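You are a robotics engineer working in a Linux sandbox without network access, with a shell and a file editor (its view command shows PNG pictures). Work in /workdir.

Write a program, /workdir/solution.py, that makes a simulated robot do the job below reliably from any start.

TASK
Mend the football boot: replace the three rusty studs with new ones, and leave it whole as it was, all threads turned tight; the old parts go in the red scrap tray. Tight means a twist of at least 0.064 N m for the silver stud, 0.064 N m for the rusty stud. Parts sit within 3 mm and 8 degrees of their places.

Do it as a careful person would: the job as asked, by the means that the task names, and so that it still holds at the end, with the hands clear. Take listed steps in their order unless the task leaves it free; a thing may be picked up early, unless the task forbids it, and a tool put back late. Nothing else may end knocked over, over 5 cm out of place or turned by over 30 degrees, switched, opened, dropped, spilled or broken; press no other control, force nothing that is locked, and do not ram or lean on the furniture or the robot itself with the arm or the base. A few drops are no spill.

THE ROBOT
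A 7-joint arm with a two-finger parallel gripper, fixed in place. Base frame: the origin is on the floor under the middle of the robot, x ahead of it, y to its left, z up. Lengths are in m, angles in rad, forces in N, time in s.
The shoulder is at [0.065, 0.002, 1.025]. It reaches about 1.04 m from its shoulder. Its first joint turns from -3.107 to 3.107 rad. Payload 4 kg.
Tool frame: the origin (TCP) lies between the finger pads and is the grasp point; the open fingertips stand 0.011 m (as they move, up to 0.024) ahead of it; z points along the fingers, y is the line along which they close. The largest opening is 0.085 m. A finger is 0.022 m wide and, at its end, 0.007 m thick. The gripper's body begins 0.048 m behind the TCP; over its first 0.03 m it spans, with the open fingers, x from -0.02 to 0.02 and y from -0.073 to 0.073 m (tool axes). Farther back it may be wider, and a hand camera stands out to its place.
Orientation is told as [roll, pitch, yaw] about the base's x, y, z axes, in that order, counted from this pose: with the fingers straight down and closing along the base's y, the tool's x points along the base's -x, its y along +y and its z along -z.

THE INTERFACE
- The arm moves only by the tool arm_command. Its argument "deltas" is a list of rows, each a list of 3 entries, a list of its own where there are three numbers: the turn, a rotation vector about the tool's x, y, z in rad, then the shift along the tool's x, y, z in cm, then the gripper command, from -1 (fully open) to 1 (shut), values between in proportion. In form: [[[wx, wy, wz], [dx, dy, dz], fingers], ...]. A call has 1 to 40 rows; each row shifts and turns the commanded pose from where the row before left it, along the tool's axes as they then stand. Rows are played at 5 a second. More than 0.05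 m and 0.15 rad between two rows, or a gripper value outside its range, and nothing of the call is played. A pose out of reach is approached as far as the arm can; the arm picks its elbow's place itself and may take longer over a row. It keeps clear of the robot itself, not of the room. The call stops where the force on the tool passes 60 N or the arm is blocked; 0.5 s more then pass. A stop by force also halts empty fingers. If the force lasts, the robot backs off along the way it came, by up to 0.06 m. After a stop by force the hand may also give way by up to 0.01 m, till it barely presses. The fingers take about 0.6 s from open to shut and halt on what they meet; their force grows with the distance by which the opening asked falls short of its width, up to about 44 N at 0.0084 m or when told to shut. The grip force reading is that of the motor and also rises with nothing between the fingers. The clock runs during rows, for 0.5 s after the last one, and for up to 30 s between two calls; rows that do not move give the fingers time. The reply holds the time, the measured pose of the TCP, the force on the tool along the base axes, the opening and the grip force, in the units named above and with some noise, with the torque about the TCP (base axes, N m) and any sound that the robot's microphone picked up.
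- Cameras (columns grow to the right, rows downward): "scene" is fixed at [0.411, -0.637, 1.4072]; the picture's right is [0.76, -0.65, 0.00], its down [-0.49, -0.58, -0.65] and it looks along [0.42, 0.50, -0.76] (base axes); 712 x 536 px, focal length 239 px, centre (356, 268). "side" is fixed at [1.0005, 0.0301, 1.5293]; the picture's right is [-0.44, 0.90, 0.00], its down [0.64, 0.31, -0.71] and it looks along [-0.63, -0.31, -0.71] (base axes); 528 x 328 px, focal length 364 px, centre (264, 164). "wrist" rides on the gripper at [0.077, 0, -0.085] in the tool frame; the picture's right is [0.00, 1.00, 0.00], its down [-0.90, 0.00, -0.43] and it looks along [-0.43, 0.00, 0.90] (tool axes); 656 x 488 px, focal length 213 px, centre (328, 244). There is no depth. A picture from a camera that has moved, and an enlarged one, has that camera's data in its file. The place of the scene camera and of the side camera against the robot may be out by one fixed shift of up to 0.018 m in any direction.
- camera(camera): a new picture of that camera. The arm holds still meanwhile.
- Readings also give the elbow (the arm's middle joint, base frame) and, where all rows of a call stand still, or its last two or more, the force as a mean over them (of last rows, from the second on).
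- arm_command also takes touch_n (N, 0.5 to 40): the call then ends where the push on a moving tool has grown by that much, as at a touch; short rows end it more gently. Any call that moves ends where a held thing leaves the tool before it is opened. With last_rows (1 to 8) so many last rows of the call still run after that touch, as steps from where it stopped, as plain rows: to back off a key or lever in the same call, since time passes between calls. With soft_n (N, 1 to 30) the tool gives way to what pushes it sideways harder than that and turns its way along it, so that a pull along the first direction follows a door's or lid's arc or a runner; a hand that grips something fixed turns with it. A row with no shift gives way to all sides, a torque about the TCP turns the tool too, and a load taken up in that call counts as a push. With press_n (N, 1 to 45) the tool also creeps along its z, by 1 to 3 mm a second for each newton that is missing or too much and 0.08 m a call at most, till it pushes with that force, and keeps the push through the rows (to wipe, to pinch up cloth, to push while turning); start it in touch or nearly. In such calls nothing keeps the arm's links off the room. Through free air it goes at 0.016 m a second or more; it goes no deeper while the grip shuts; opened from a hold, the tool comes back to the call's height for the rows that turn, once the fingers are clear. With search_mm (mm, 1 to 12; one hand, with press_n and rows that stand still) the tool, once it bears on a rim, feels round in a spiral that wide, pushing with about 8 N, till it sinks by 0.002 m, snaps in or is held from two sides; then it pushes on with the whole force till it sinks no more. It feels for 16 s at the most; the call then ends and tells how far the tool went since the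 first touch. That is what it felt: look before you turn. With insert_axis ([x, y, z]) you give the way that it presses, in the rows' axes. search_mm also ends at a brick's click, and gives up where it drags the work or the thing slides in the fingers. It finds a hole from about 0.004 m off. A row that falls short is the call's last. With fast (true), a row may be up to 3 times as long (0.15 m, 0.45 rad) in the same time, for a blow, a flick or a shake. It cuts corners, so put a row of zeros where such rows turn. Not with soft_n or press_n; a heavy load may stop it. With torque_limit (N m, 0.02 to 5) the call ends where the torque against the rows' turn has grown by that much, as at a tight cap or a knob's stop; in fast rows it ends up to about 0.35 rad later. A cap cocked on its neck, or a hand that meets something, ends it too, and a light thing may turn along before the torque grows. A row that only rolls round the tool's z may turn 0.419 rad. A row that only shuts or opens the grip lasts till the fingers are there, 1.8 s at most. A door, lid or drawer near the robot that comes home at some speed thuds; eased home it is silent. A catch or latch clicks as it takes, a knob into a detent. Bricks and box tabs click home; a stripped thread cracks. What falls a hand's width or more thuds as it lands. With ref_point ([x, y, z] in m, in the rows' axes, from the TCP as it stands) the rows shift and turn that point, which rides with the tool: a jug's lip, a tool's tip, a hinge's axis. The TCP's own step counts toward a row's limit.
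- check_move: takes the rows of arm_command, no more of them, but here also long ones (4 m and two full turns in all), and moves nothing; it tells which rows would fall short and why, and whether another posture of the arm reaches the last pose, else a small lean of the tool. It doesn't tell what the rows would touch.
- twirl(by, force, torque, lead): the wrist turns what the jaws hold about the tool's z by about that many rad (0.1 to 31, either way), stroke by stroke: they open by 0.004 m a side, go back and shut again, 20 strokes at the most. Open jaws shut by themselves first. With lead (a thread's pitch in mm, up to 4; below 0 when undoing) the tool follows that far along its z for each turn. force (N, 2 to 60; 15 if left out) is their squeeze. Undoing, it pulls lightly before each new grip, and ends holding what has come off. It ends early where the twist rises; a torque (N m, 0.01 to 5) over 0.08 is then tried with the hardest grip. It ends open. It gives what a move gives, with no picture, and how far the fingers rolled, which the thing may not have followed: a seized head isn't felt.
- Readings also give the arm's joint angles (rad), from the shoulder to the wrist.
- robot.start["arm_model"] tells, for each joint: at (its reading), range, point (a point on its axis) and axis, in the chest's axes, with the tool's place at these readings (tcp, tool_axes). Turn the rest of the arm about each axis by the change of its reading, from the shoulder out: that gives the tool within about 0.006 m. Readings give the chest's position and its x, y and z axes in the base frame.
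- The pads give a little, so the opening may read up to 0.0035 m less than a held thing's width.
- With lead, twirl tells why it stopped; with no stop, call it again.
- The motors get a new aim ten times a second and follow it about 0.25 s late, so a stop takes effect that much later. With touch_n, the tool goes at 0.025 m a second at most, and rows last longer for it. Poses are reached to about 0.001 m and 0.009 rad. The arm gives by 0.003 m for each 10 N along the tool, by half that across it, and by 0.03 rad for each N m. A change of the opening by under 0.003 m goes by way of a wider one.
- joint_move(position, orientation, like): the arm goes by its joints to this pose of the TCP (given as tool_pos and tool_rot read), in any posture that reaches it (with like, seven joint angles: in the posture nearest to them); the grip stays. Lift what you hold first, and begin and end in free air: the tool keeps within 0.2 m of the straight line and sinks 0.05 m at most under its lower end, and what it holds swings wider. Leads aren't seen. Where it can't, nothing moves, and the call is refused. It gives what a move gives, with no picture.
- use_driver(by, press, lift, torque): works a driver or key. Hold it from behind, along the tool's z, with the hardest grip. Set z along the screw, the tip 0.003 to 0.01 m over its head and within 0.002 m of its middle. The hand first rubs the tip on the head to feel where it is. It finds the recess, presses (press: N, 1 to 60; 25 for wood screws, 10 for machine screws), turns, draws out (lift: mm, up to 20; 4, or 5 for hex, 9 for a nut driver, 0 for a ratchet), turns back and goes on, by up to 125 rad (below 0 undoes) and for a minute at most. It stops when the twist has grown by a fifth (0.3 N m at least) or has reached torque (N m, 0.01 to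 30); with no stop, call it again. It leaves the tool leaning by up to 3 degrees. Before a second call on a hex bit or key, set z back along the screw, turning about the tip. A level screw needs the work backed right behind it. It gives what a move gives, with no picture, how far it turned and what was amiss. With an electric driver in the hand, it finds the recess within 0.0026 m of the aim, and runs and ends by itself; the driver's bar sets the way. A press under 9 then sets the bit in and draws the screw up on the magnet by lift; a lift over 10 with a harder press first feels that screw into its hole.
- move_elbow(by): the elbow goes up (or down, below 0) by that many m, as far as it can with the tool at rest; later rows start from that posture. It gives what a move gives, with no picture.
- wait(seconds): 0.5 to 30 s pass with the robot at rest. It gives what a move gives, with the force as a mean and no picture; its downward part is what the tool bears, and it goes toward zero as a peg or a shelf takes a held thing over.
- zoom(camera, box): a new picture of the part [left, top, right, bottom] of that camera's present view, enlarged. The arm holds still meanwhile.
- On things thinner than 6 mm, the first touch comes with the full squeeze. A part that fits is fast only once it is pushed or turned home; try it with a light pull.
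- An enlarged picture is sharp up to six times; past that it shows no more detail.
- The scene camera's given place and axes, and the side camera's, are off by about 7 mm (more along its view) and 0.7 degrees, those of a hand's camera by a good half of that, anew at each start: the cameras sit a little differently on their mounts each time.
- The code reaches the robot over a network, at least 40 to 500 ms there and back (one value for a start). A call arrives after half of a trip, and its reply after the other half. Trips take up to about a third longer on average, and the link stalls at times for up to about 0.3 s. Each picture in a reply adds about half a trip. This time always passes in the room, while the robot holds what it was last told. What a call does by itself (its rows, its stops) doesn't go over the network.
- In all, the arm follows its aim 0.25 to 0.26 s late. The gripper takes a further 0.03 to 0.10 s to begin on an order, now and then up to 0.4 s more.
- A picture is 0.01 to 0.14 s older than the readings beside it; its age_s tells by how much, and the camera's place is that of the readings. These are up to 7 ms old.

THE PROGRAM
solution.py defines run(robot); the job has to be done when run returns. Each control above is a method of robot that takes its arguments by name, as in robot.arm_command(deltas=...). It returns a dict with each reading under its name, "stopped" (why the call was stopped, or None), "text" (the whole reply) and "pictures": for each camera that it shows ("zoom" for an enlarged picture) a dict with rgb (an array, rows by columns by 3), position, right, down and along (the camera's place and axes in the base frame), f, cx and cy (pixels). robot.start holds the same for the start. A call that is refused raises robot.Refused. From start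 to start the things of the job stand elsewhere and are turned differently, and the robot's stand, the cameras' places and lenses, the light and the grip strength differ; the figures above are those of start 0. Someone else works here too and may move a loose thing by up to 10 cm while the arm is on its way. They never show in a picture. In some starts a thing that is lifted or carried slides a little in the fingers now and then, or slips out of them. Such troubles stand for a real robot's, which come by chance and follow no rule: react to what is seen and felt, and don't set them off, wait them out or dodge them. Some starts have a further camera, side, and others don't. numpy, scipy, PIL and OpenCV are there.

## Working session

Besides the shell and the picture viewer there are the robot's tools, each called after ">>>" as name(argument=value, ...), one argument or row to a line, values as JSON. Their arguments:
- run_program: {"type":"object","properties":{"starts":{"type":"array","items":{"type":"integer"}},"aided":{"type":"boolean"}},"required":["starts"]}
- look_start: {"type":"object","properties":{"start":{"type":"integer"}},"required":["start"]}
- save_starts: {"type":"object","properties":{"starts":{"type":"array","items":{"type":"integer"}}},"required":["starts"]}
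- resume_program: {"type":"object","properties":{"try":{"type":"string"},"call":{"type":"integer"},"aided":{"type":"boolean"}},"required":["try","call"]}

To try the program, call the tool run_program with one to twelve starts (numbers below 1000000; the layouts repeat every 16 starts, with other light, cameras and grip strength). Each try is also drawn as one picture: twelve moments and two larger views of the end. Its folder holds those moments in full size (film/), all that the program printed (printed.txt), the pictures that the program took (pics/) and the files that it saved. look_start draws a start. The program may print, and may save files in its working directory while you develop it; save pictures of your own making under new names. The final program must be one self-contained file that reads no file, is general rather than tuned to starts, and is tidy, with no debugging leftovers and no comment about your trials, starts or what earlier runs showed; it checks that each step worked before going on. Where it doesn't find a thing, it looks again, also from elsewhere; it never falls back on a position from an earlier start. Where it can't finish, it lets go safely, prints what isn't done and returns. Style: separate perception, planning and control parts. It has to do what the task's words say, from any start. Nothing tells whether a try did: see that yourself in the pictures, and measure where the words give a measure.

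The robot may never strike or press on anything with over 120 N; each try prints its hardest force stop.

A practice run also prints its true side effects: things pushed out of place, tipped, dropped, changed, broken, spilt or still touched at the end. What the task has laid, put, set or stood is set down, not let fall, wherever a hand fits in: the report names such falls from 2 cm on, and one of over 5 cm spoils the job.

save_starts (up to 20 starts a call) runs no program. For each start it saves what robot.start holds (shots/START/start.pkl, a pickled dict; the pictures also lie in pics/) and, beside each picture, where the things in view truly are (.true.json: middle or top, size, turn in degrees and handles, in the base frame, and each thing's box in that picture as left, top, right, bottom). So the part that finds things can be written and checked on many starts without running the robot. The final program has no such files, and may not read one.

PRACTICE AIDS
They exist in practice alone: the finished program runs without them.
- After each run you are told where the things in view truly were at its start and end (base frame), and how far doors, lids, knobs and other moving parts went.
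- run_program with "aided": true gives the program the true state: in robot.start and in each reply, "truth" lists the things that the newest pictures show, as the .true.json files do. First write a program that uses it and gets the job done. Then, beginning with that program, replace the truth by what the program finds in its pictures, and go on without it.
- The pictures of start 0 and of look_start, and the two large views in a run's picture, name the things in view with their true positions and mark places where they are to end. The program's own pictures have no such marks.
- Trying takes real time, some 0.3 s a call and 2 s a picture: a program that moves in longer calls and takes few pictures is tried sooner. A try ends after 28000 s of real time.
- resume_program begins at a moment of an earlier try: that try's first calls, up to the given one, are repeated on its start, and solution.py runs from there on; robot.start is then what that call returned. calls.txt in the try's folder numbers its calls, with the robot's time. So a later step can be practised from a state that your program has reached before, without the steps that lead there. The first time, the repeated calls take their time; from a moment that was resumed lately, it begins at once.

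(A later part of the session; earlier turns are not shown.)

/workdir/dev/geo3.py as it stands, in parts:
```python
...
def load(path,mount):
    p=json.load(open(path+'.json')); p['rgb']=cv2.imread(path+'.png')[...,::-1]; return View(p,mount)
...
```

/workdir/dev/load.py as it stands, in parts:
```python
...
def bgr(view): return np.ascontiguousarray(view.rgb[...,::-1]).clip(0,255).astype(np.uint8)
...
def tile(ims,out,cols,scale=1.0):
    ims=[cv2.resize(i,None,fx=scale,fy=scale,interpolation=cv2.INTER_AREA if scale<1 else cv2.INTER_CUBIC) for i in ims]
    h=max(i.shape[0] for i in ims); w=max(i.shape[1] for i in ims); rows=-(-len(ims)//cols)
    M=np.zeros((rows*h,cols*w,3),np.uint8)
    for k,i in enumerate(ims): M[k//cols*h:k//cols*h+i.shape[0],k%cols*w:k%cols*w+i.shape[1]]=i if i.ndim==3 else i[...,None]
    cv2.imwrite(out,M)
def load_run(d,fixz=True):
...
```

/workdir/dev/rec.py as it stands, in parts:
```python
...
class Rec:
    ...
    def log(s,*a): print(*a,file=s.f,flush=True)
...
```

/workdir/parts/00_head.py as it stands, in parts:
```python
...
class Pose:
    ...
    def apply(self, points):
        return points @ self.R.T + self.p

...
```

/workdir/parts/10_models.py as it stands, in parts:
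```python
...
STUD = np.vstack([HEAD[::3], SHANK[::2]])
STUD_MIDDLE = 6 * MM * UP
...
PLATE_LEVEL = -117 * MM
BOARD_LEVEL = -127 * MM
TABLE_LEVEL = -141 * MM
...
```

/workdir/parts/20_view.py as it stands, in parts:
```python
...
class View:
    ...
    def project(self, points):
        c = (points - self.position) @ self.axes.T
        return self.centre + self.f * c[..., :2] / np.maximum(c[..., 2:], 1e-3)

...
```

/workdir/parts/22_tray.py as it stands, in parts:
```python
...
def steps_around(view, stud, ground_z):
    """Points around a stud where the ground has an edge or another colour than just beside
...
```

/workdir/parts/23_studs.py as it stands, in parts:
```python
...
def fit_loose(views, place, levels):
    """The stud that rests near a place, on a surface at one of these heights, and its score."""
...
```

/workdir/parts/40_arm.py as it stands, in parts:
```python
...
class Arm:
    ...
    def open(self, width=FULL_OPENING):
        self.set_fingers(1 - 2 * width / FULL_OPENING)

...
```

>>> run_program(
  starts=[32,33,35,37,38,39,41,44,45,46],
  aided=true,
)

```text
start 32: the program ran to its end; ended at 1782 s after 431 calls; force stops 0; side effects: none; picture: runs/015_start32/film.png
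truly, at the start (base frame, m): silver stud middle [0.374, -0.445, 0.766], turned 108.0 degrees; silver stud middle [0.619, -0.475, 0.766], turned -112.0 degrees; silver stud middle [0.416, -0.664, 0.766], turned 81.0 degrees; silver stud middle [0.474, -0.507, 0.887], turned -135.0 degrees; silver stud middle [0.579, -0.347, 0.887], turned -135.0 degrees; silver stud middle [0.607, -0.375, 0.887], turned -135.0 degrees; rusty stud middle [0.48, -0.432, 0.887], turned -135.0 degrees; rusty stud middle [0.523, -0.475, 0.887], turned -135.0 degrees; rusty stud middle [0.446, -0.479, 0.887], turned -135.0 degrees; scrap tray top [0.693, -0.233, 0.758], turned -135.0 degrees; football boot middle [0.527, -0.428, 0.817], turned -135.0 degrees; red scrap tray middle [0.693, -0.233, 0.768], turned -135.0 degrees
truly, at the end (base frame, m): silver stud middle [0.475, -0.422, 0.887], turned -46.0 degrees; silver stud middle [0.516, -0.467, 0.887], turned -121.0 degrees; silver stud middle [0.439, -0.467, 0.887], turned 96.0 degrees; silver stud middle [0.466, -0.496, 0.887], turned -138.0 degrees; silver stud middle [0.578, -0.341, 0.887], turned -138.0 degrees; silver stud middle [0.605, -0.371, 0.887], turned -138.0 degrees; rusty stud middle [0.695, -0.234, 0.77], turned -121.0 degrees; rusty stud middle [0.672, -0.254, 0.77], turned -106.0 degrees; rusty stud middle [0.717, -0.21, 0.77], turned -60.0 degrees; scrap tray top [0.693, -0.234, 0.758], turned -135.0 degrees; football boot middle [0.522, -0.42, 0.817], turned -138.0 degrees; boot kit board middle [0.513, -0.414, 0.752], turned -135.0 degrees; red scrap tray middle [0.693, -0.234, 0.768], turned -135.0 degrees
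fetch: a stud is no longer where it was seen
fetch: a move was stopped: the arm fell short of a pose
['silver', 'silver', 'silver', 'silver', 'silver', 'silver'] 3 3

start 33: the program ran to its end; ended at 1592 s after 409 calls; force stops 0; side effects: none; picture: runs/015_start33/film.png
truly, at the start (base frame, m): silver stud middle [0.141, -0.636, 0.752], turned -165.0 degrees; silver stud middle [0.196, -0.647, 0.766], turned 128.0 degrees; silver stud middle [0.317, -0.563, 0.766], turned 121.0 degrees; silver stud middle [0.368, -0.472, 0.887], turned -135.0 degrees; silver stud middle [0.473, -0.312, 0.887], turned -135.0 degrees; silver stud middle [0.501, -0.34, 0.887], turned -135.0 degrees; rusty stud middle [0.374, -0.397, 0.887], turned -135.0 degrees; rusty stud middle [0.417, -0.44, 0.887], turned -135.0 degrees; rusty stud middle [0.34, -0.443, 0.887], turned -135.0 degrees; scrap tray top [0.587, -0.198, 0.758], turned -135.0 degrees; football boot middle [0.421, -0.392, 0.817], turned -135.0 degrees; boot kit board middle [0.407, -0.378, 0.752], turned -135.0 degrees
truly, at the end (base frame, m): silver stud middle [0.141, -0.636, 0.752], turned -165.0 degrees; silver stud middle [0.408, -0.43, 0.887], turned 133.0 degrees; silver stud middle [0.331, -0.429, 0.887], turned 122.0 degrees; silver stud middle [0.358, -0.459, 0.887], turned -138.0 degrees; silver stud middle [0.471, -0.305, 0.887], turned -138.0 degrees; silver stud middle [0.498, -0.335, 0.887], turned -138.0 degrees; rusty stud middle [0.589, -0.199, 0.77], turned 122.0 degrees; rusty stud middle [0.565, -0.22, 0.77], turned 149.0 degrees; rusty stud middle [0.612, -0.175, 0.77], turned -171.0 degrees; scrap tray top [0.587, -0.198, 0.758], turned -135.0 degrees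; football boot middle [0.415, -0.383, 0.817], turned -138.0 degrees; boot kit board middle [0.407, -0.378, 0.752], turned -135.0 degrees; red scrap tray middle [0.587, -0.198, 0.768], turned -135.0 degrees; black heel top piece middle [0.177, -0.753, 0.759], turned -45.0 degrees; left-foot cork filler middle [0.252, -0.827, 0.757], turned -45.0 degrees
fetch: the hand touched something on its way to a stud
fetch: the hand touched something on its way to a stud
fetch: the hand touched something on its way to a stud
fetch: the hand touched something on its way to a stud
fetch: the hand touched something on its way to a stud
fetch: the hand touched something on its way to a stud
['silver', 'silver', 'empty', 'silver', 'silver', 'silver'] 3 3

start 35: the program ran to its end; ended at 1664 s after 366 calls; force stops 0; side effects: none; picture: runs/015_start35/film.png
truly, at the start (base frame, m): silver stud middle [0.16, -0.534, 0.752], turned 11.0 degrees; silver stud middle [0.351, -0.543, 0.766], turned 47.0 degrees; silver stud middle [0.442, -0.507, 0.766], turned -22.0 degrees; silver stud middle [0.439, -0.401, 0.887], turned -135.0 degrees; silver stud middle [0.544, -0.241, 0.887], turned -135.0 degrees; silver stud middle [0.572, -0.269, 0.887], turned -135.0 degrees; rusty stud middle [0.445, -0.326, 0.887], turned -135.0 degrees; rusty stud middle [0.488, -0.369, 0.887], turned -135.0 degrees; rusty stud middle [0.411, -0.373, 0.887], turned -135.0 degrees; scrap tray top [0.658, -0.127, 0.758], turned -135.0 degrees; football boot middle [0.491, -0.322, 0.817], turned -135.0 degrees
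truly, at the end (base frame, m): silver stud middle [0.478, -0.357, 0.887], turned 95.0 degrees; silver stud middle [0.438, -0.311, 0.887], turned 60.0 degrees; silver stud middle [0.401, -0.355, 0.887], turned -4.0 degrees; silver stud middle [0.427, -0.385, 0.887], turned -139.0 degrees; silver stud middle [0.542, -0.233, 0.887], turned -139.0 degrees; silver stud middle [0.568, -0.263, 0.887], turned -139.0 degrees; rusty stud middle [0.658, -0.127, 0.77], turned 106.0 degrees; rusty stud middle [0.636, -0.149, 0.77], turned 141.0 degrees; rusty stud middle [0.679, -0.105, 0.77], turned 175.0 degrees; scrap tray top [0.658, -0.127, 0.758], turned -135.0 degrees; football boot middle [0.485, -0.31, 0.817], turned -139.0 degrees; boot kit board middle [0.477, -0.308, 0.752], turned -135.0 degrees; red scrap tray middle [0.658, -0.127, 0.768], turned -135.0 degrees
['silver', 'silver', 'silver', 'silver', 'silver', 'silver'] 3 3

start 37: the program ran to its end; ended at 56 s after 31 calls; force stops 0; side effects: none; picture: runs/015_start37/film.png
truly, at the start (base frame, m): silver stud middle [0.409, -0.474, 0.766], turned 8.0 degrees; silver stud middle [0.132, -0.704, 0.749], turned 136.0 degrees; silver stud middle [0.178, -0.395, 0.766], turned -79.0 degrees; silver stud middle [0.298, -0.472, 0.887], turned -135.0 degrees; silver stud middle [0.402, -0.312, 0.887], turned -135.0 degrees; silver stud middle [0.431, -0.34, 0.887], turned -135.0 degrees; rusty stud middle [0.303, -0.397, 0.887], turned -135.0 degrees; rusty stud middle [0.346, -0.44, 0.887], turned -135.0 degrees; rusty stud middle [0.269, -0.443, 0.887], turned -135.0 degrees; scrap tray top [0.516, -0.198, 0.758], turned -135.0 degrees; red scrap tray middle [0.516, -0.198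, 0.768], turned -135.0 degrees; football boot middle [0.35, -0.392, 0.817], turned -135.0 degrees
truly, at the end (base frame, m): silver stud middle [0.409, -0.474, 0.766], turned 8.0 degrees; silver stud middle [0.132, -0.704, 0.749], turned 136.0 degrees; silver stud middle [0.178, -0.395, 0.766], turned -79.0 degrees; silver stud middle [0.298, -0.472, 0.887], turned -135.0 degrees; silver stud middle [0.402, -0.312, 0.887], turned -135.0 degrees; silver stud middle [0.431, -0.34, 0.887], turned -135.0 degrees; rusty stud middle [0.303, -0.397, 0.887], turned -135.0 degrees; rusty stud middle [0.346, -0.44, 0.887], turned -135.0 degrees; rusty stud middle [0.269, -0.443, 0.887], turned -135.0 degrees; scrap tray top [0.516, -0.198, 0.758], turned -135.0 degrees; football boot middle [0.35, -0.392, 0.817], turned -135.0 degrees; boot kit board middle [0.336, -0.378, 0.752], turned -135.0 degrees; red scrap tray middle [0.516, -0.198, 0.768], turned -135.0 degrees
"silver", self.bench.sockets.count("rusty"))
    ~~~~~~~~~~~~~~~~~^^^^^^^^^^^^^^^^^^^^^^^^^^^^^^^^^^^^^^^^^^^^^
  File "solution.py", line 1810, in w
    try: o=fn(*a,**k)
           ~~^^^^^^^^
  File "solution.py", line 1457, in search
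    views = self.survey(stations((-0.25, 0.05, 0.35), (-0.125, 0.105)), kind, wanted)
  File "solution.py", line 1810, in w
    try: o=fn(*a,**k)
           ~~^^^^^^^^
  File "solution.py", line 1426, in survey
    if self.stand_to_see(middle, spin=0.0):
       ~~~~~~~~~~~~~~~~~^^^^^^^^^^^^^^^^^^
  File "solution.py", line 1295, in stand_to_see
    self.travel(pose)
    ~~~~~~~~~~~^^^^^^
  File "solution.py", line 1272, in travel
    raise Trouble(f"a move was stopped: {stopped}")
<run_path>.Trouble: a move was stopped: the arm fell short of a pose

During handling of the above exception, another exception occurred:

Traceback (most recent call last):
  File "solution.py", line 1116, in call
    self.reading = getattr(self.robot, control)(**arguments)
                   ~~~~~~~~~~~~~~~~~~~~~~~~~~~~^^^^^^^^^^^^^
  File "solution.py", line 1790, in call
    try: o=fn(**kw)
           ~~^^^^^^
Refused: -1.0094117647058822 is not a number from -1 to 1

The above exception was the direct cause of the following exception:

Traceback (most recent call last):
  File "solution.py", line 1843, in run
    try: _run(r)
         ~~~~^^^
  File "solution.py", line 1777, in run
    Job(robot).run()
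    ~~~~~~~~~~~~~~^^
  File "solution.py", line 1771, in run
    self.recover()
    ~~~~~~~~~~~~^^
  File "solution.py", line 1810, in w
    try: o=fn(*a,**k)
           ~~^^^^^^^^
  File "solution.py", line 1753, in recover
    arm.open(max(arm.opening, APPROACH_OPENING))
    ~~~~~~~~^^^^^^^^^^^^^^^^^^^^^^^^^^^^^^^^^^^^
  File "solution.py", line 1179, in open
    self.set_fingers(1 - 2 * width / FULL_OPENING)
    ~~~~~~~~~~~~~~~~^^^^^^^^^^^^^^^^^^^^^^^^^^^^^^
  File "solution.py", line 1176, in set_fingers
    self.call("arm_command", deltas=[[[0, 0, 0], [0, 0, 0], command]] * 2)
    ~~~~~~~~~^^^^^^^^^^^^^^^^^^^^^^^^^^^^^^^^^^^^^^^^^^^^^^^^^^^^^^^^^^^^^
  File "solution.py", line 1118, in call
    raise Trouble(f"{control} was refused: {refusal}") from refusal
<run_path>.Trouble: arm_command was refused: -1.0094117647058822 is not a number from -1 to 1

start 38: the program ran to its end; ended at 1708 s after 418 calls; force stops 0; side effects: none; picture: runs/015_start38/film.png
truly, at the start (base frame, m): silver stud middle [0.697, 0.167, 0.752], turned -86.0 degrees; silver stud middle [0.689, 0.112, 0.749], turned 21.0 degrees; silver stud middle [0.496, 0.439, 0.766], turned 63.0 degrees; silver stud middle [0.472, 0.368, 0.887], turned -45.0 degrees; silver stud middle [0.312, 0.473, 0.887], turned -45.0 degrees; silver stud middle [0.34, 0.501, 0.887], turned -45.0 degrees; rusty stud middle [0.397, 0.374, 0.887], turned -45.0 degrees; rusty stud middle [0.44, 0.417, 0.887], turned -45.0 degrees; rusty stud middle [0.443, 0.34, 0.887], turned -45.0 degrees; scrap tray top [0.198, 0.587, 0.758], turned -45.0 degrees
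truly, at the end (base frame, m): silver stud middle [0.423, 0.329, 0.887], turned -57.0 degrees; silver stud middle [0.379, 0.366, 0.887], turned 29.0 degrees; silver stud middle [0.425, 0.406, 0.887], turned 59.0 degrees; silver stud middle [0.454, 0.355, 0.887], turned -49.0 degrees; silver stud middle [0.302, 0.471, 0.887], turned -49.0 degrees; silver stud middle [0.332, 0.497, 0.887], turned -49.0 degrees; rusty stud middle [0.199, 0.589, 0.77], turned -153.0 degrees; rusty stud middle [0.22, 0.565, 0.77], turned -119.0 degrees; rusty stud middle [0.175, 0.61, 0.77], turned -94.0 degrees; scrap tray top [0.198, 0.587, 0.758], turned -45.0 degrees; football boot middle [0.379, 0.413, 0.817], turned -49.0 degrees; boot kit board middle [0.378, 0.407, 0.752], turned -45.0 degrees; red scrap tray middle [0.198, 0.587, 0.768], turned -45.0 degrees
set in: the stud has missed its socket
['silver', 'silver', 'silver', 'silver', 'silver', 'silver'] 3 3

start 39: the program ran to its end; ended at 1928 s after 463 calls; force stops 0; side effects: none; picture: runs/015_start39/film.png
truly, at the start (base frame, m): silver stud middle [0.293, -0.482, 0.766], turned -35.0 degrees; silver stud middle [0.315, -0.514, 0.766], turned 164.0 degrees; silver stud middle [0.295, -0.549, 0.766], turned 163.0 degrees; silver stud middle [0.474, -0.507, 0.887], turned -135.0 degrees; silver stud middle [0.579, -0.347, 0.887], turned -135.0 degrees; silver stud middle [0.607, -0.375, 0.887], turned -135.0 degrees; rusty stud middle [0.48, -0.432, 0.887], turned -135.0 degrees; rusty stud middle [0.523, -0.475, 0.887], turned -135.0 degrees; rusty stud middle [0.446, -0.479, 0.887], turned -135.0 degrees; scrap tray top [0.693, -0.233, 0.758], turned -135.0 degrees
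truly, at the end (base frame, m): silver stud middle [0.473, -0.418, 0.887], turned 137.0 degrees; silver stud middle [0.514, -0.463, 0.887], turned -152.0 degrees; silver stud middle [0.436, -0.462, 0.887], turned 180.0 degrees; silver stud middle [0.463, -0.492, 0.887], turned -139.0 degrees; silver stud middle [0.577, -0.339, 0.887], turned -139.0 degrees; silver stud middle [0.604, -0.369, 0.887], turned -139.0 degrees; rusty stud middle [0.694, -0.234, 0.77], turned -127.0 degrees; rusty stud middle [0.672, -0.257, 0.77], turned -106.0 degrees; rusty stud middle [0.716, -0.211, 0.77], turned -60.0 degrees; scrap tray top [0.693, -0.233, 0.758], turned -135.0 degrees; football boot middle [0.52, -0.416, 0.817], turned -139.0 degrees; boot kit board middle [0.513, -0.414, 0.752], turned -135.0 degrees; red scrap tray middle [0.693, -0.233, 0.768], turned -135.0 degrees
fetch: a stud is no longer where it was seen
fetch: a move was stopped: the arm fell short of a pose
['silver', 'silver', 'silver', 'silver', 'silver', 'silver'] 3 3

start 41: the program ran to its end; ended at 1680 s after 435 calls; force stops 0; side effects: none; picture: runs/015_start41/film.png
truly, at the start (base frame, m): silver stud middle [0.409, -0.663, 0.766], turned -38.0 degrees; silver stud middle [0.25, -0.707, 0.752], turned -66.0 degrees; silver stud middle [0.196, -0.624, 0.752], turned 150.0 degrees; silver stud middle [0.474, -0.507, 0.887], turned -135.0 degrees; silver stud middle [0.579, -0.347, 0.887], turned -135.0 degrees; silver stud middle [0.607, -0.375, 0.887], turned -135.0 degrees; rusty stud middle [0.48, -0.432, 0.887], turned -135.0 degrees; rusty stud middle [0.523, -0.475, 0.887], turned -135.0 degrees; rusty stud middle [0.446, -0.479, 0.887], turned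 -135.0 degrees; scrap tray top [0.693, -0.233, 0.758], turned -135.0 degrees
truly, at the end (base frame, m): silver stud middle [0.516, -0.467, 0.887], turned -25.0 degrees; silver stud middle [0.439, -0.467, 0.887], turned -19.0 degrees; silver stud middle [0.475, -0.422, 0.887], turned -60.0 degrees; silver stud middle [0.466, -0.496, 0.887], turned -138.0 degrees; silver stud middle [0.578, -0.342, 0.887], turned -138.0 degrees; silver stud middle [0.605, -0.371, 0.887], turned -138.0 degrees; rusty stud middle [0.694, -0.234, 0.77], turned -117.0 degrees; rusty stud middle [0.671, -0.255, 0.77], turned -105.0 degrees; rusty stud middle [0.716, -0.211, 0.77], turned -60.0 degrees; scrap tray top [0.693, -0.233, 0.758], turned -135.0 degrees; football boot middle [0.522, -0.42, 0.817], turned -138.0 degrees; boot kit board middle [0.513, -0.414, 0.752], turned -135.0 degrees; red scrap tray middle [0.693, -0.233, 0.768], turned -135.0 degrees
fetch: a stud is no longer where it was seen
['silver', 'silver', 'silver', 'silver', 'silver', 'silver'] 3 3

start 44: the program ran to its end; ended at 634 s after 175 calls; force stops 0; side effects: boot old1 is still touched; picture: runs/015_start44/film.png
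truly, at the start (base frame, m): silver stud middle [0.342, -0.225, 0.766], turned -154.0 degrees; silver stud middle [0.146, -0.438, 0.766], turned 56.0 degrees; silver stud middle [0.208, -0.624, 0.766], turned -7.0 degrees; silver stud middle [0.333, -0.436, 0.887], turned -135.0 degrees; silver stud middle [0.438, -0.276, 0.887], turned -135.0 degrees; silver stud middle [0.466, -0.305, 0.887], turned -135.0 degrees; rusty stud middle [0.339, -0.361, 0.887], turned -135.0 degrees; rusty stud middle [0.382, -0.404, 0.887], turned -135.0 degrees; rusty stud middle [0.305, -0.408, 0.887], turned -135.0 degrees; scrap tray top [0.45, -0.475, 0.758], turned -136.0 degrees; football boot middle [0.385, -0.357, 0.817], turned -135.0 degrees; boot kit board middle [0.371, -0.343, 0.752], turned -135.0 degrees
truly, at the end (base frame, m): silver stud middle [0.342, -0.225, 0.766], turned -154.0 degrees; silver stud middle [0.146, -0.438, 0.766], turned 56.0 degrees; silver stud middle [0.208, -0.624, 0.766], turned -7.0 degrees; silver stud middle [0.328, -0.431, 0.887], turned -136.0 degrees; silver stud middle [0.437, -0.273, 0.887], turned -136.0 degrees; silver stud middle [0.464, -0.302, 0.887], turned -136.0 degrees; rusty stud middle [0.45, -0.476, 0.77], turned 119.0 degrees; rusty stud middle [0.431, -0.292, 0.949], turned 7.0 degrees; rusty stud middle [0.301, -0.402, 0.887], turned -136.0 degrees; scrap tray top [0.45, -0.475, 0.758], turned -136.0 degrees; football boot middle [0.383, -0.353, 0.817], turned -136.0 degrees; boot kit board middle [0.371, -0.343, 0.752], turned -135.0 degrees; red scrap tray middle [0.45, -0.475, 0.768], turned -136.0 degrees
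scrap: the tray is no longer where it was seen
scrap: the tray is no longer where it was seen
scrap: the tray is no longer where it was seen
scrap: the tray is no longer where it was seen
scrap: the tray is no longer where it was seen
['silver', 'silver', 'empty', 'empty', 'rusty', 'silver'] 2 1

start 45: the program ran to its end; ended at 2497 s after 935 calls; force stops 0; side effects: none; picture: runs/015_start45/film.png
truly, at the start (base frame, m): silver stud middle [0.383, -0.473, 0.766], turned -83.0 degrees; silver stud middle [0.276, -0.568, 0.766], turned 17.0 degrees; silver stud middle [0.263, -0.67, 0.766], turned -154.0 degrees; silver stud middle [0.474, -0.578, 0.887], turned -135.0 degrees; silver stud middle [0.579, -0.418, 0.887], turned -135.0 degrees; silver stud middle [0.607, -0.446, 0.887], turned -135.0 degrees; rusty stud middle [0.48, -0.503, 0.887], turned -135.0 degrees; rusty stud middle [0.523, -0.546, 0.887], turned -135.0 degrees; rusty stud middle [0.446, -0.549, 0.887], turned -135.0 degrees; scrap tray top [0.693, -0.304, 0.758], turned -135.0 degrees
truly, at the end (base frame, m): silver stud middle [0.51, -0.529, 0.887], turned -36.0 degrees; silver stud middle [0.433, -0.526, 0.887], turned 35.0 degrees; silver stud middle [0.115, -0.904, 0.749], turned 69.0 degrees; silver stud middle [0.459, -0.556, 0.887], turned -140.0 degrees; silver stud middle [0.577, -0.406, 0.887], turned -140.0 degrees; silver stud middle [0.603, -0.437, 0.887], turned -140.0 degrees; rusty stud middle [0.694, -0.304, 0.77], turned -158.0 degrees; rusty stud middle [0.672, -0.325, 0.77], turned -91.0 degrees; rusty stud middle [0.717, -0.281, 0.77], turned -89.0 degrees; scrap tray top [0.693, -0.304, 0.758], turned -135.0 degrees; football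 boot middle [0.518, -0.482, 0.817], turned -140.0 degrees; boot kit board middle [0.513, -0.484, 0.752], turned -135.0 degrees; red scrap tray middle [0.693, -0.304, 0.768], turned -135.0 degrees
fetch: the hand touched something on its way to a stud
fetch: the hand touched something on its way to a stud
set in: a move was stopped: stopped in row 9: the held thing left the tool; the commanded pose is now the measured one
fetch: a move was stopped: the arm fell short of a pose
fetch: no new stud is to be found
fetch: the hand touched something on its way to a stud
fetch: no new stud is to be found
['silver', 'silver', 'empty', 'silver', 'silver', 'silver'] 3 3

start 46: the program ran to its end; ended at 1533 s after 345 calls; force stops 0; side effects: none; picture: runs/015_start46/film.png
truly, at the start (base frame, m): silver stud middle [0.3, -0.564, 0.766], turned -162.0 degrees; silver stud middle [0.425, -0.649, 0.766], turned 90.0 degrees; silver stud middle [0.344, -0.67, 0.766], turned -65.0 degrees; silver stud middle [0.51, -0.472, 0.887], turned -135.0 degrees; silver stud middle [0.614, -0.312, 0.887], turned -135.0 degrees; silver stud middle [0.643, -0.34, 0.887], turned -135.0 degrees; rusty stud middle [0.515, -0.397, 0.887], turned -135.0 degrees; rusty stud middle [0.558, -0.44, 0.887], turned -135.0 degrees; rusty stud middle [0.481, -0.443, 0.887], turned -135.0 degrees; scrap tray top [0.728, -0.198, 0.758], turned -135.0 degrees
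truly, at the end (base frame, m): silver stud middle [0.47, -0.423, 0.887], turned -148.0 degrees; silver stud middle [0.508, -0.379, 0.887], turned 105.0 degrees; silver stud middle [0.548, -0.426, 0.887], turned 25.0 degrees; silver stud middle [0.496, -0.454, 0.887], turned -139.0 degrees; silver stud middle [0.613, -0.302, 0.887], turned -139.0 degrees; silver stud middle [0.639, -0.332, 0.887], turned -139.0 degrees; rusty stud middle [0.692, -0.2, 0.767], turned -87.0 degrees; rusty stud middle [0.752, -0.175, 0.77], turned -112.0 degrees; rusty stud middle [0.729, -0.199, 0.77], turned -81.0 degrees; scrap tray top [0.728, -0.198, 0.758], turned -135.0 degrees; football boot middle [0.555, -0.379, 0.817], turned -139.0 degrees; boot kit board middle [0.548, -0.378, 0.752], turned -135.0 degrees; red scrap tray middle [0.728, -0.198, 0.768], turned -135.0 degrees
['silver', 'silver', 'silver', 'silver', 'silver', 'silver'] 3 3
```

```bash
cd /workdir && cat > ev.sh <<'EOF'
#!/bin/bash
# ev.sh run nth before : lines before the nth trouble (innermost only)
f=runs/$1/log.txt
n=$(awk '/^!!/{if(prev!=1){print NR}; prev=1; next}{prev=0}' $f | sed -n "$2p")
sed -n "$((n-$3)),$((n+${4:-0}))p" $f | grep -v "^   e " | sed -e "s/arm_command {'deltas': /mv{/; s/ zoom \([a-z_]*\) .*/ zoom/; s/ camera \([a-z_]*\) .*/ cam/; s/mean force: \[[^]]*\]//; s/out of reach, approached as far as the arm can/OOR/; s/; the commanded pose .*//; s/'touch_n': 3.0/T/; s/, / /g; s/the force on the tool changed by as much as was asked/TOUCH/; s/(1 is at the shoulder)//" | cut -c1-270
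EOF
chmod +x ev.sh; echo "--- 37"; ./ev.sh 015_start37 1 9; echo "--- 32"; ./ev.sh 015_start32 1 14; echo; ./ev.sh 015_start32 2 8; echo "--- 39"; ./ev.sh 015_start39 1 9;echo;  ./ev.sh 015_start39 2 6; echo "--- 41"; ./ev.sh 015_start41 1 9
```

```text
--- 37
25 zoom
26 mv{9} t 50.1 [0.0204 -0.4738 0.9723] [0.002 0.002 1.489] w 0.0854 F [0.7 -0.4 0.2] q [-1.218 0.508 0.686 1.529 -0.333 1.223 0.302] 
27 zoom
28 mv{9} t 52.9 [0.1652 -0.6378 0.9697] [-0.003 -0.005 1.729] w 0.0854 F [0.0 0.7 -0.8] q [-1.25 0.935 0.545 0.677 -0.433 1.607 0.168] 
29 zoom
30 mv{9} t 55.7 [0.3453 -0.4372 0.9763] [0.003 0.002 2.149] w 0.0854 F [-0.4 -0.4 -0.3] q [-0.721 0.578 0.471 1.339 -0.258 1.285 0.206] 
!! survey a move was stopped: the arm fell short of a pose
--- 32
>> fetch []
>> pick_up ['']
>> look_at_boot []
195 mv{9} t 903.3 [0.4676 -0.3707 0.9706] [0.0 -0.002 2.407] w 0.0299 F [0.3 -0.1 0.0] q [-0.223 0.815 1.11 1.236 -0.712 1.492 0.501] 
196 cam
197 zoom
  = fit_boot 1.00 n 335 moved [-0.5 -0.2 0.0] 0.05 at [524.1 -422.2 881.3] 0.1s
  = plan_grasp lean 0.15 held [0.7 -0.0 23.5] q [ 0.12  0.59 -2.57] clear 12 spare 231 14.4s
198 mv{2} t 920.0 [0.4677 -0.3707 0.9706] [0.0 -0.002 2.407] w 0.0299 F [-0.9 -0.2 -0.3] q [-0.223 0.815 1.11 1.236 -0.712 1.492 0.501] 
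199 mv{35} t 927.8 [0.3672 -0.4423 0.8144] [0.004 -0.152 -0.525] w 0.0299 F [0.6 -0.1 -0.3] q [-0.304 1.201 1.457 1.674 -1.361 1.408 -1.714] 
200 zoom
  = fit_again 0.12 moved [3.3 1.1 0.0] [378.0 -443.4 767.1] tilt 0.0 true s d=[-3.0 -56.4 4.1] tilt 90 0.3s
!! pick_up a stud is no longer where it was seen

345 cam
346 zoom
  = fit_boot 1.00 n 244 moved [2.2 2.1 0.0] -0.02 at [523.0 -420.3 881.3] 0.1s
  = plan_grasp lean 0.90 held [-3.1 0.0 22.5] q [0.55 1.78 2.52] clear 30 spare 51 0.6s
347 mv{2} t 1481.3 [0.5689 -0.357 0.9717] [0.002 -0.002 0.939] w 0.0301 F [-0.1 0.1 0.0] q [-0.78 0.867 -0.464 0.826 0.347 1.508 -1.759] 
348 mv{40} t 1491.8 [0.3062 -0.4802 0.9381] [-0.033 0.883 -2.147] w 0.0301 F [-0.1 -0.1 0.1] q [-1.576 1.292 -0.951 0.546 0.133 1.99 2.0] 
!! pick_up a move was stopped: the arm fell short of a pose
--- 39
260 cam
261 zoom
  = fit_boot 0.97 n 305 moved [-0.6 -0.5 0.0] 0.09 at [521.7 -420.0 881.6] 0.1s
  = plan_grasp lean 0.00 held [0.0 0.0 23.5] q [0.   0.81 0.07] clear 30 spare 194 1.1s
262 mv{2} t 1235.9 [0.4649 -0.368 0.972] [-0.004 0.003 2.403] w 0.0302 F [-0.2 1.0 -0.4] q [-0.93 0.648 -0.356 1.222 0.216 1.304 -0.152] 
263 mv{12} t 1239.3 [0.2931 -0.4849 0.8161] [0.0 -0.004 2.094] w 0.0302 F [-0.1 0.6 0.3] q [-1.246 0.794 -0.211 1.47 0.192 0.902 -0.072] 
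264 zoom
  = fit_again 0.00 moved [-1.1 -2.7 0.0] [291.7 -486.1 767.2] tilt 0.0 true s d=[-3.3 62.9 1.2] tilt 0 0.2s
!! pick_up a stud is no longer where it was seen

  = plan_grasp lean 0.90 held [-3.1 -0.0 22.5] q [0.56 1.78 2.51] clear 30 spare 50 0.5s
380 mv{2} t 1602.8 [0.5877 -0.3808 0.9725] [0.002 0.0 0.513] w 0.0301 F [0.0 -0.6 0.1] q [-0.679 0.939 -0.187 0.62 0.15 1.593 -2.058] 
381 mv{40} t 1613.2 [0.3235 -0.4737 0.9718] [-0.271 0.799 -2.461] w 0.0301 F [-0.2 -0.7 -0.3] q [-1.559 1.26 -1.124 0.546 0.265 2.004 1.67] 
382 mv{8} t 1615.2 [0.3081 -0.4786 0.972] [-0.061 0.885 -2.178] w 0.0301 F [0.0 -0.6 0.4] q [-1.548 1.248 -0.895 0.49 0.058 2.054 1.963] OOR: row 3 (row 3: joint 6 at its end ; short by 0.005 m and 0.07 rad)
!! pick_up a move was stopped: the arm fell short of a pose
--- 41
  = scrap_in_tray [[32.5 -0.5] [-30.5 0.9] [0.1 -1.2]] 1.8s
>> fetch []
>> pick_up ['']
  = plan_grasp lean 0.00 held [-6.0 0.0 23.5] q [ 0.    1.07 -0.99] clear 30 spare 91 1.8s
200 mv{2} t 857.0 [0.6197 -0.2078 0.9715] [0.0 -0.001 2.789] w 0.0298 F [-0.2 -0.6 0.0] q [0.054 0.901 1.066 1.007 -0.756 1.585 0.428] 
201 mv{25} t 862.7 [0.1919 -0.6276 0.8032] [0.005 0.0 0.79] w 0.0298 F [-0.3 0.1 -0.5] q [-0.946 1.251 1.234 1.021 -1.117 1.47 -0.464] 
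202 zoom
  = fit_again 0.12 moved [4.4 -2.8 0.0] [200.8 -626.8 753.3] tilt 0.0 true s d=[52.8 -25.8 0.3] tilt 146 0.2s
!! pick_up a stud is no longer where it was seen
```

```bash
cd /workdir && python3 - <<'EOF'
import glob,re,numpy as np
E=[]
for f in glob.glob('runs/015*/log.txt'):
    for l in open(f):
        m=re.match(r'   e (\[.*?\]) (\[.*?\]) (.*)',l)
        if m and not m.group(3).strip(): E.append(eval(m.group(1))+eval(m.group(2)))
E=np.array(E); print(len(E),'mean',E.mean(0).round(2),'sd',E.std(0).round(2),'p99',np.percentile(abs(E),99,axis=0).round(1),'max',abs(E).max(0))
EOF
echo "--- 33"; ./ev.sh 015_start33 1 16; grep "plan_grasp\|stopped in" runs/015_start33/log.txt | sed -e "s/arm_command {'deltas': /mv{/; s/ q \[[^]]*\] stopped.*//" | tail -12 | cut -c1-200
```

```text
1993 mean [-0.01 -0.02  0.04 -0.02 -0.12 -0.22] sd [0.72 0.75 0.74 2.66 2.69 2.72] p99 [2.2 2.3 2.2 7.  7.  7. ] max [ 3.7  3.8  4.1 11.  10.  12.8]
--- 33
  = fit_loose 1 views 0.80 [589.0 -198.6 769.9] tilt 0.0 true r d=[-0.0 0.4 -0.1] tilt 0 0.7s
  = scrap_in_tray [[34.5 -0.6] [-31.5 0.3] [1.3 -1.4]] 2.2s
>> fetch []
>> pick_up ['']
  = plan_grasp lean 0.00 held [0.0 0.0 23.5] q [0.   1.07 0.4 ] clear 14 spare 91 4.3s
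198 mv{2} t 886.8 [0.515 -0.1712 0.9711] [0.004 0.0 2.775] w 0.0302 F [0.3 1.0 0.0] q [0.298 0.695 1.176 1.499 -0.642 1.377 0.552] 
199 mv{24} t 892.6 [0.1443 -0.6363 0.804] [-0.004 -0.002 2.094] w 0.0302 F [-1.5 -0.8 -0.4] q [-1.07 1.173 1.021 1.014 -0.934 1.368 0.855] 
200 zoom
  = fit_again 0.77 moved [-0.6 0.0 0.0] [141.1 -636.4 752.4] tilt 0.0 true s d=[0.1 -0.4 0.4] tilt 0 0.3s
201 mv{1} t 894.5 [0.1417 -0.6356 0.8016] [-0.004 -0.002 2.093] w 0.0302 F [-1.0 -0.4 -0.1] q [-1.072 1.175 1.021 1.023 -0.934 1.363 0.862] 
202 mv{1} t 895.5 [0.141 -0.6361 0.8021] [-0.002 -0.002 2.094] w 0.0302 F [0.6 -0.5 -0.2] q [-1.073 1.175 1.021 1.021 -0.934 1.363 0.862] 
203 arm_command {T 'deltas': 9} t 897.5 [0.141 -0.6361 0.7874] [-0.004 -0.003 2.094] w 0.0302 F [0.0 0.7 -0.6] q [-1.075 1.192 1.005 1.03 -0.939 1.339 0.867] stopped in row 5: TOUCH
!! pick_up the hand touched something on its way to a stud
  = plan_grasp lean 0.00 held [-0.0, 0.0, 23.5] q [ 0.    1.07 -0.91] clear 30 spare 91 6.4s
350 arm_command {'touch_n': 3.0, 'deltas': 9} t 1452.8 [0.1412, -0.6371, 0.7775] [0.001, 0.0, 0.782] w 0.0303 F [-0.6, 0.4, 1.3]
   e [0.7, -0.2, -7.6] [-1.0, -0.0, 3.4] stopped in row 9: th
  = plan_grasp lean 0.00 held [-0.0, 0.0, 23.5] q [0.   1.07 0.92] clear 30 spare 91 8.5s
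367 arm_command {'touch_n': 3.0, 'deltas': 9} t 1493.2 [0.1416, -0.6362, 0.7875] [-0.005, 0.002, 2.616] w 0.0303 F [-0.4, 0.2, 0.7]
   e [0.2, -0.4, -17.5] [5.0, 2.0, 2.0] stopped in row 6: th
  = plan_grasp lean 0.00 held [-0.0, 0.0, 23.5] q [ 0.    1.07 -1.44] clear 30 spare 91 8.3s
385 arm_command {'touch_n': 3.0, 'deltas': 9} t 1535.3 [0.1411, -0.6366, 0.7867] [-0.002, -0.002, 0.267] w 0.0303 F [1.4, 0.1, 0.3]
   e [0.7, 0.1, -16.7] [2.0, -2.0, -5.2] stopped in row 6: th
  = plan_grasp lean 0.00 held [0.0, -0.0, 23.5] q [0.   1.07 1.97] clear 30 spare 91 10.2s
404 arm_command {'touch_n': 3.0, 'deltas': 9} t 1583.5 [0.142, -0.6358, 0.7775] [-0.002, 0.002, -2.616] w 0.0303 F [-0.3, 0.5, 1.5]
   e [0.7, -0.3, -7.1] [2.0, 2.0, -2.0] stopped in row 9: th
```

```bash
cd /workdir && cat > dev/t11.py <<'EOF'
exec(open('dev/load.py').read())
d=sys.argv[1]; target=np.array(eval(sys.argv[2])); boot,V=load_run(d)
W=[v for v in V if v.tag in('inspect',) and np.abs(v.project(target)-np.array([328,244])).max()<150]
ims=[]
for k in range(0,min(len(W),int(sys.argv[3]) if len(sys.argv)>3 else 3),3):
    views=W[k:k+3]
    st,sc=fit_loose(views,target,[boot.p[2]+z for z in (TABLE_LEVEL,BOARD_LEVEL,PLATE_LEVEL)]); print([v.n for v in views],st.apply(STUD_MIDDLE),sc)
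    g=st.apply(STUD)[:,2].min(); steps=steps_around(views[0],st,g)
    for j,v in enumerate(views):
        im=bgr(v)
        if j==0:
            for p in v.project(steps)[::2]: cv2.circle(im,tuple(np.round(p).astype(int)),1,(0,0,255),-1)
        ims.append(im)
H=[v for v in V if v.tag=='pick_up' and np.abs(v.project(target)-np.array([328,244])).max()<150]
ims+=[bgr(v) for v in H[:3]]
tile(ims,'v/a.png',3,0.8)
EOF
python3 dev/t11.py 015_start33 "[0.141,-0.636,0.752]"
```

```text
[35, 37, 39] [ 0.1417 -0.6364  0.7525] 0.727390689379546
```

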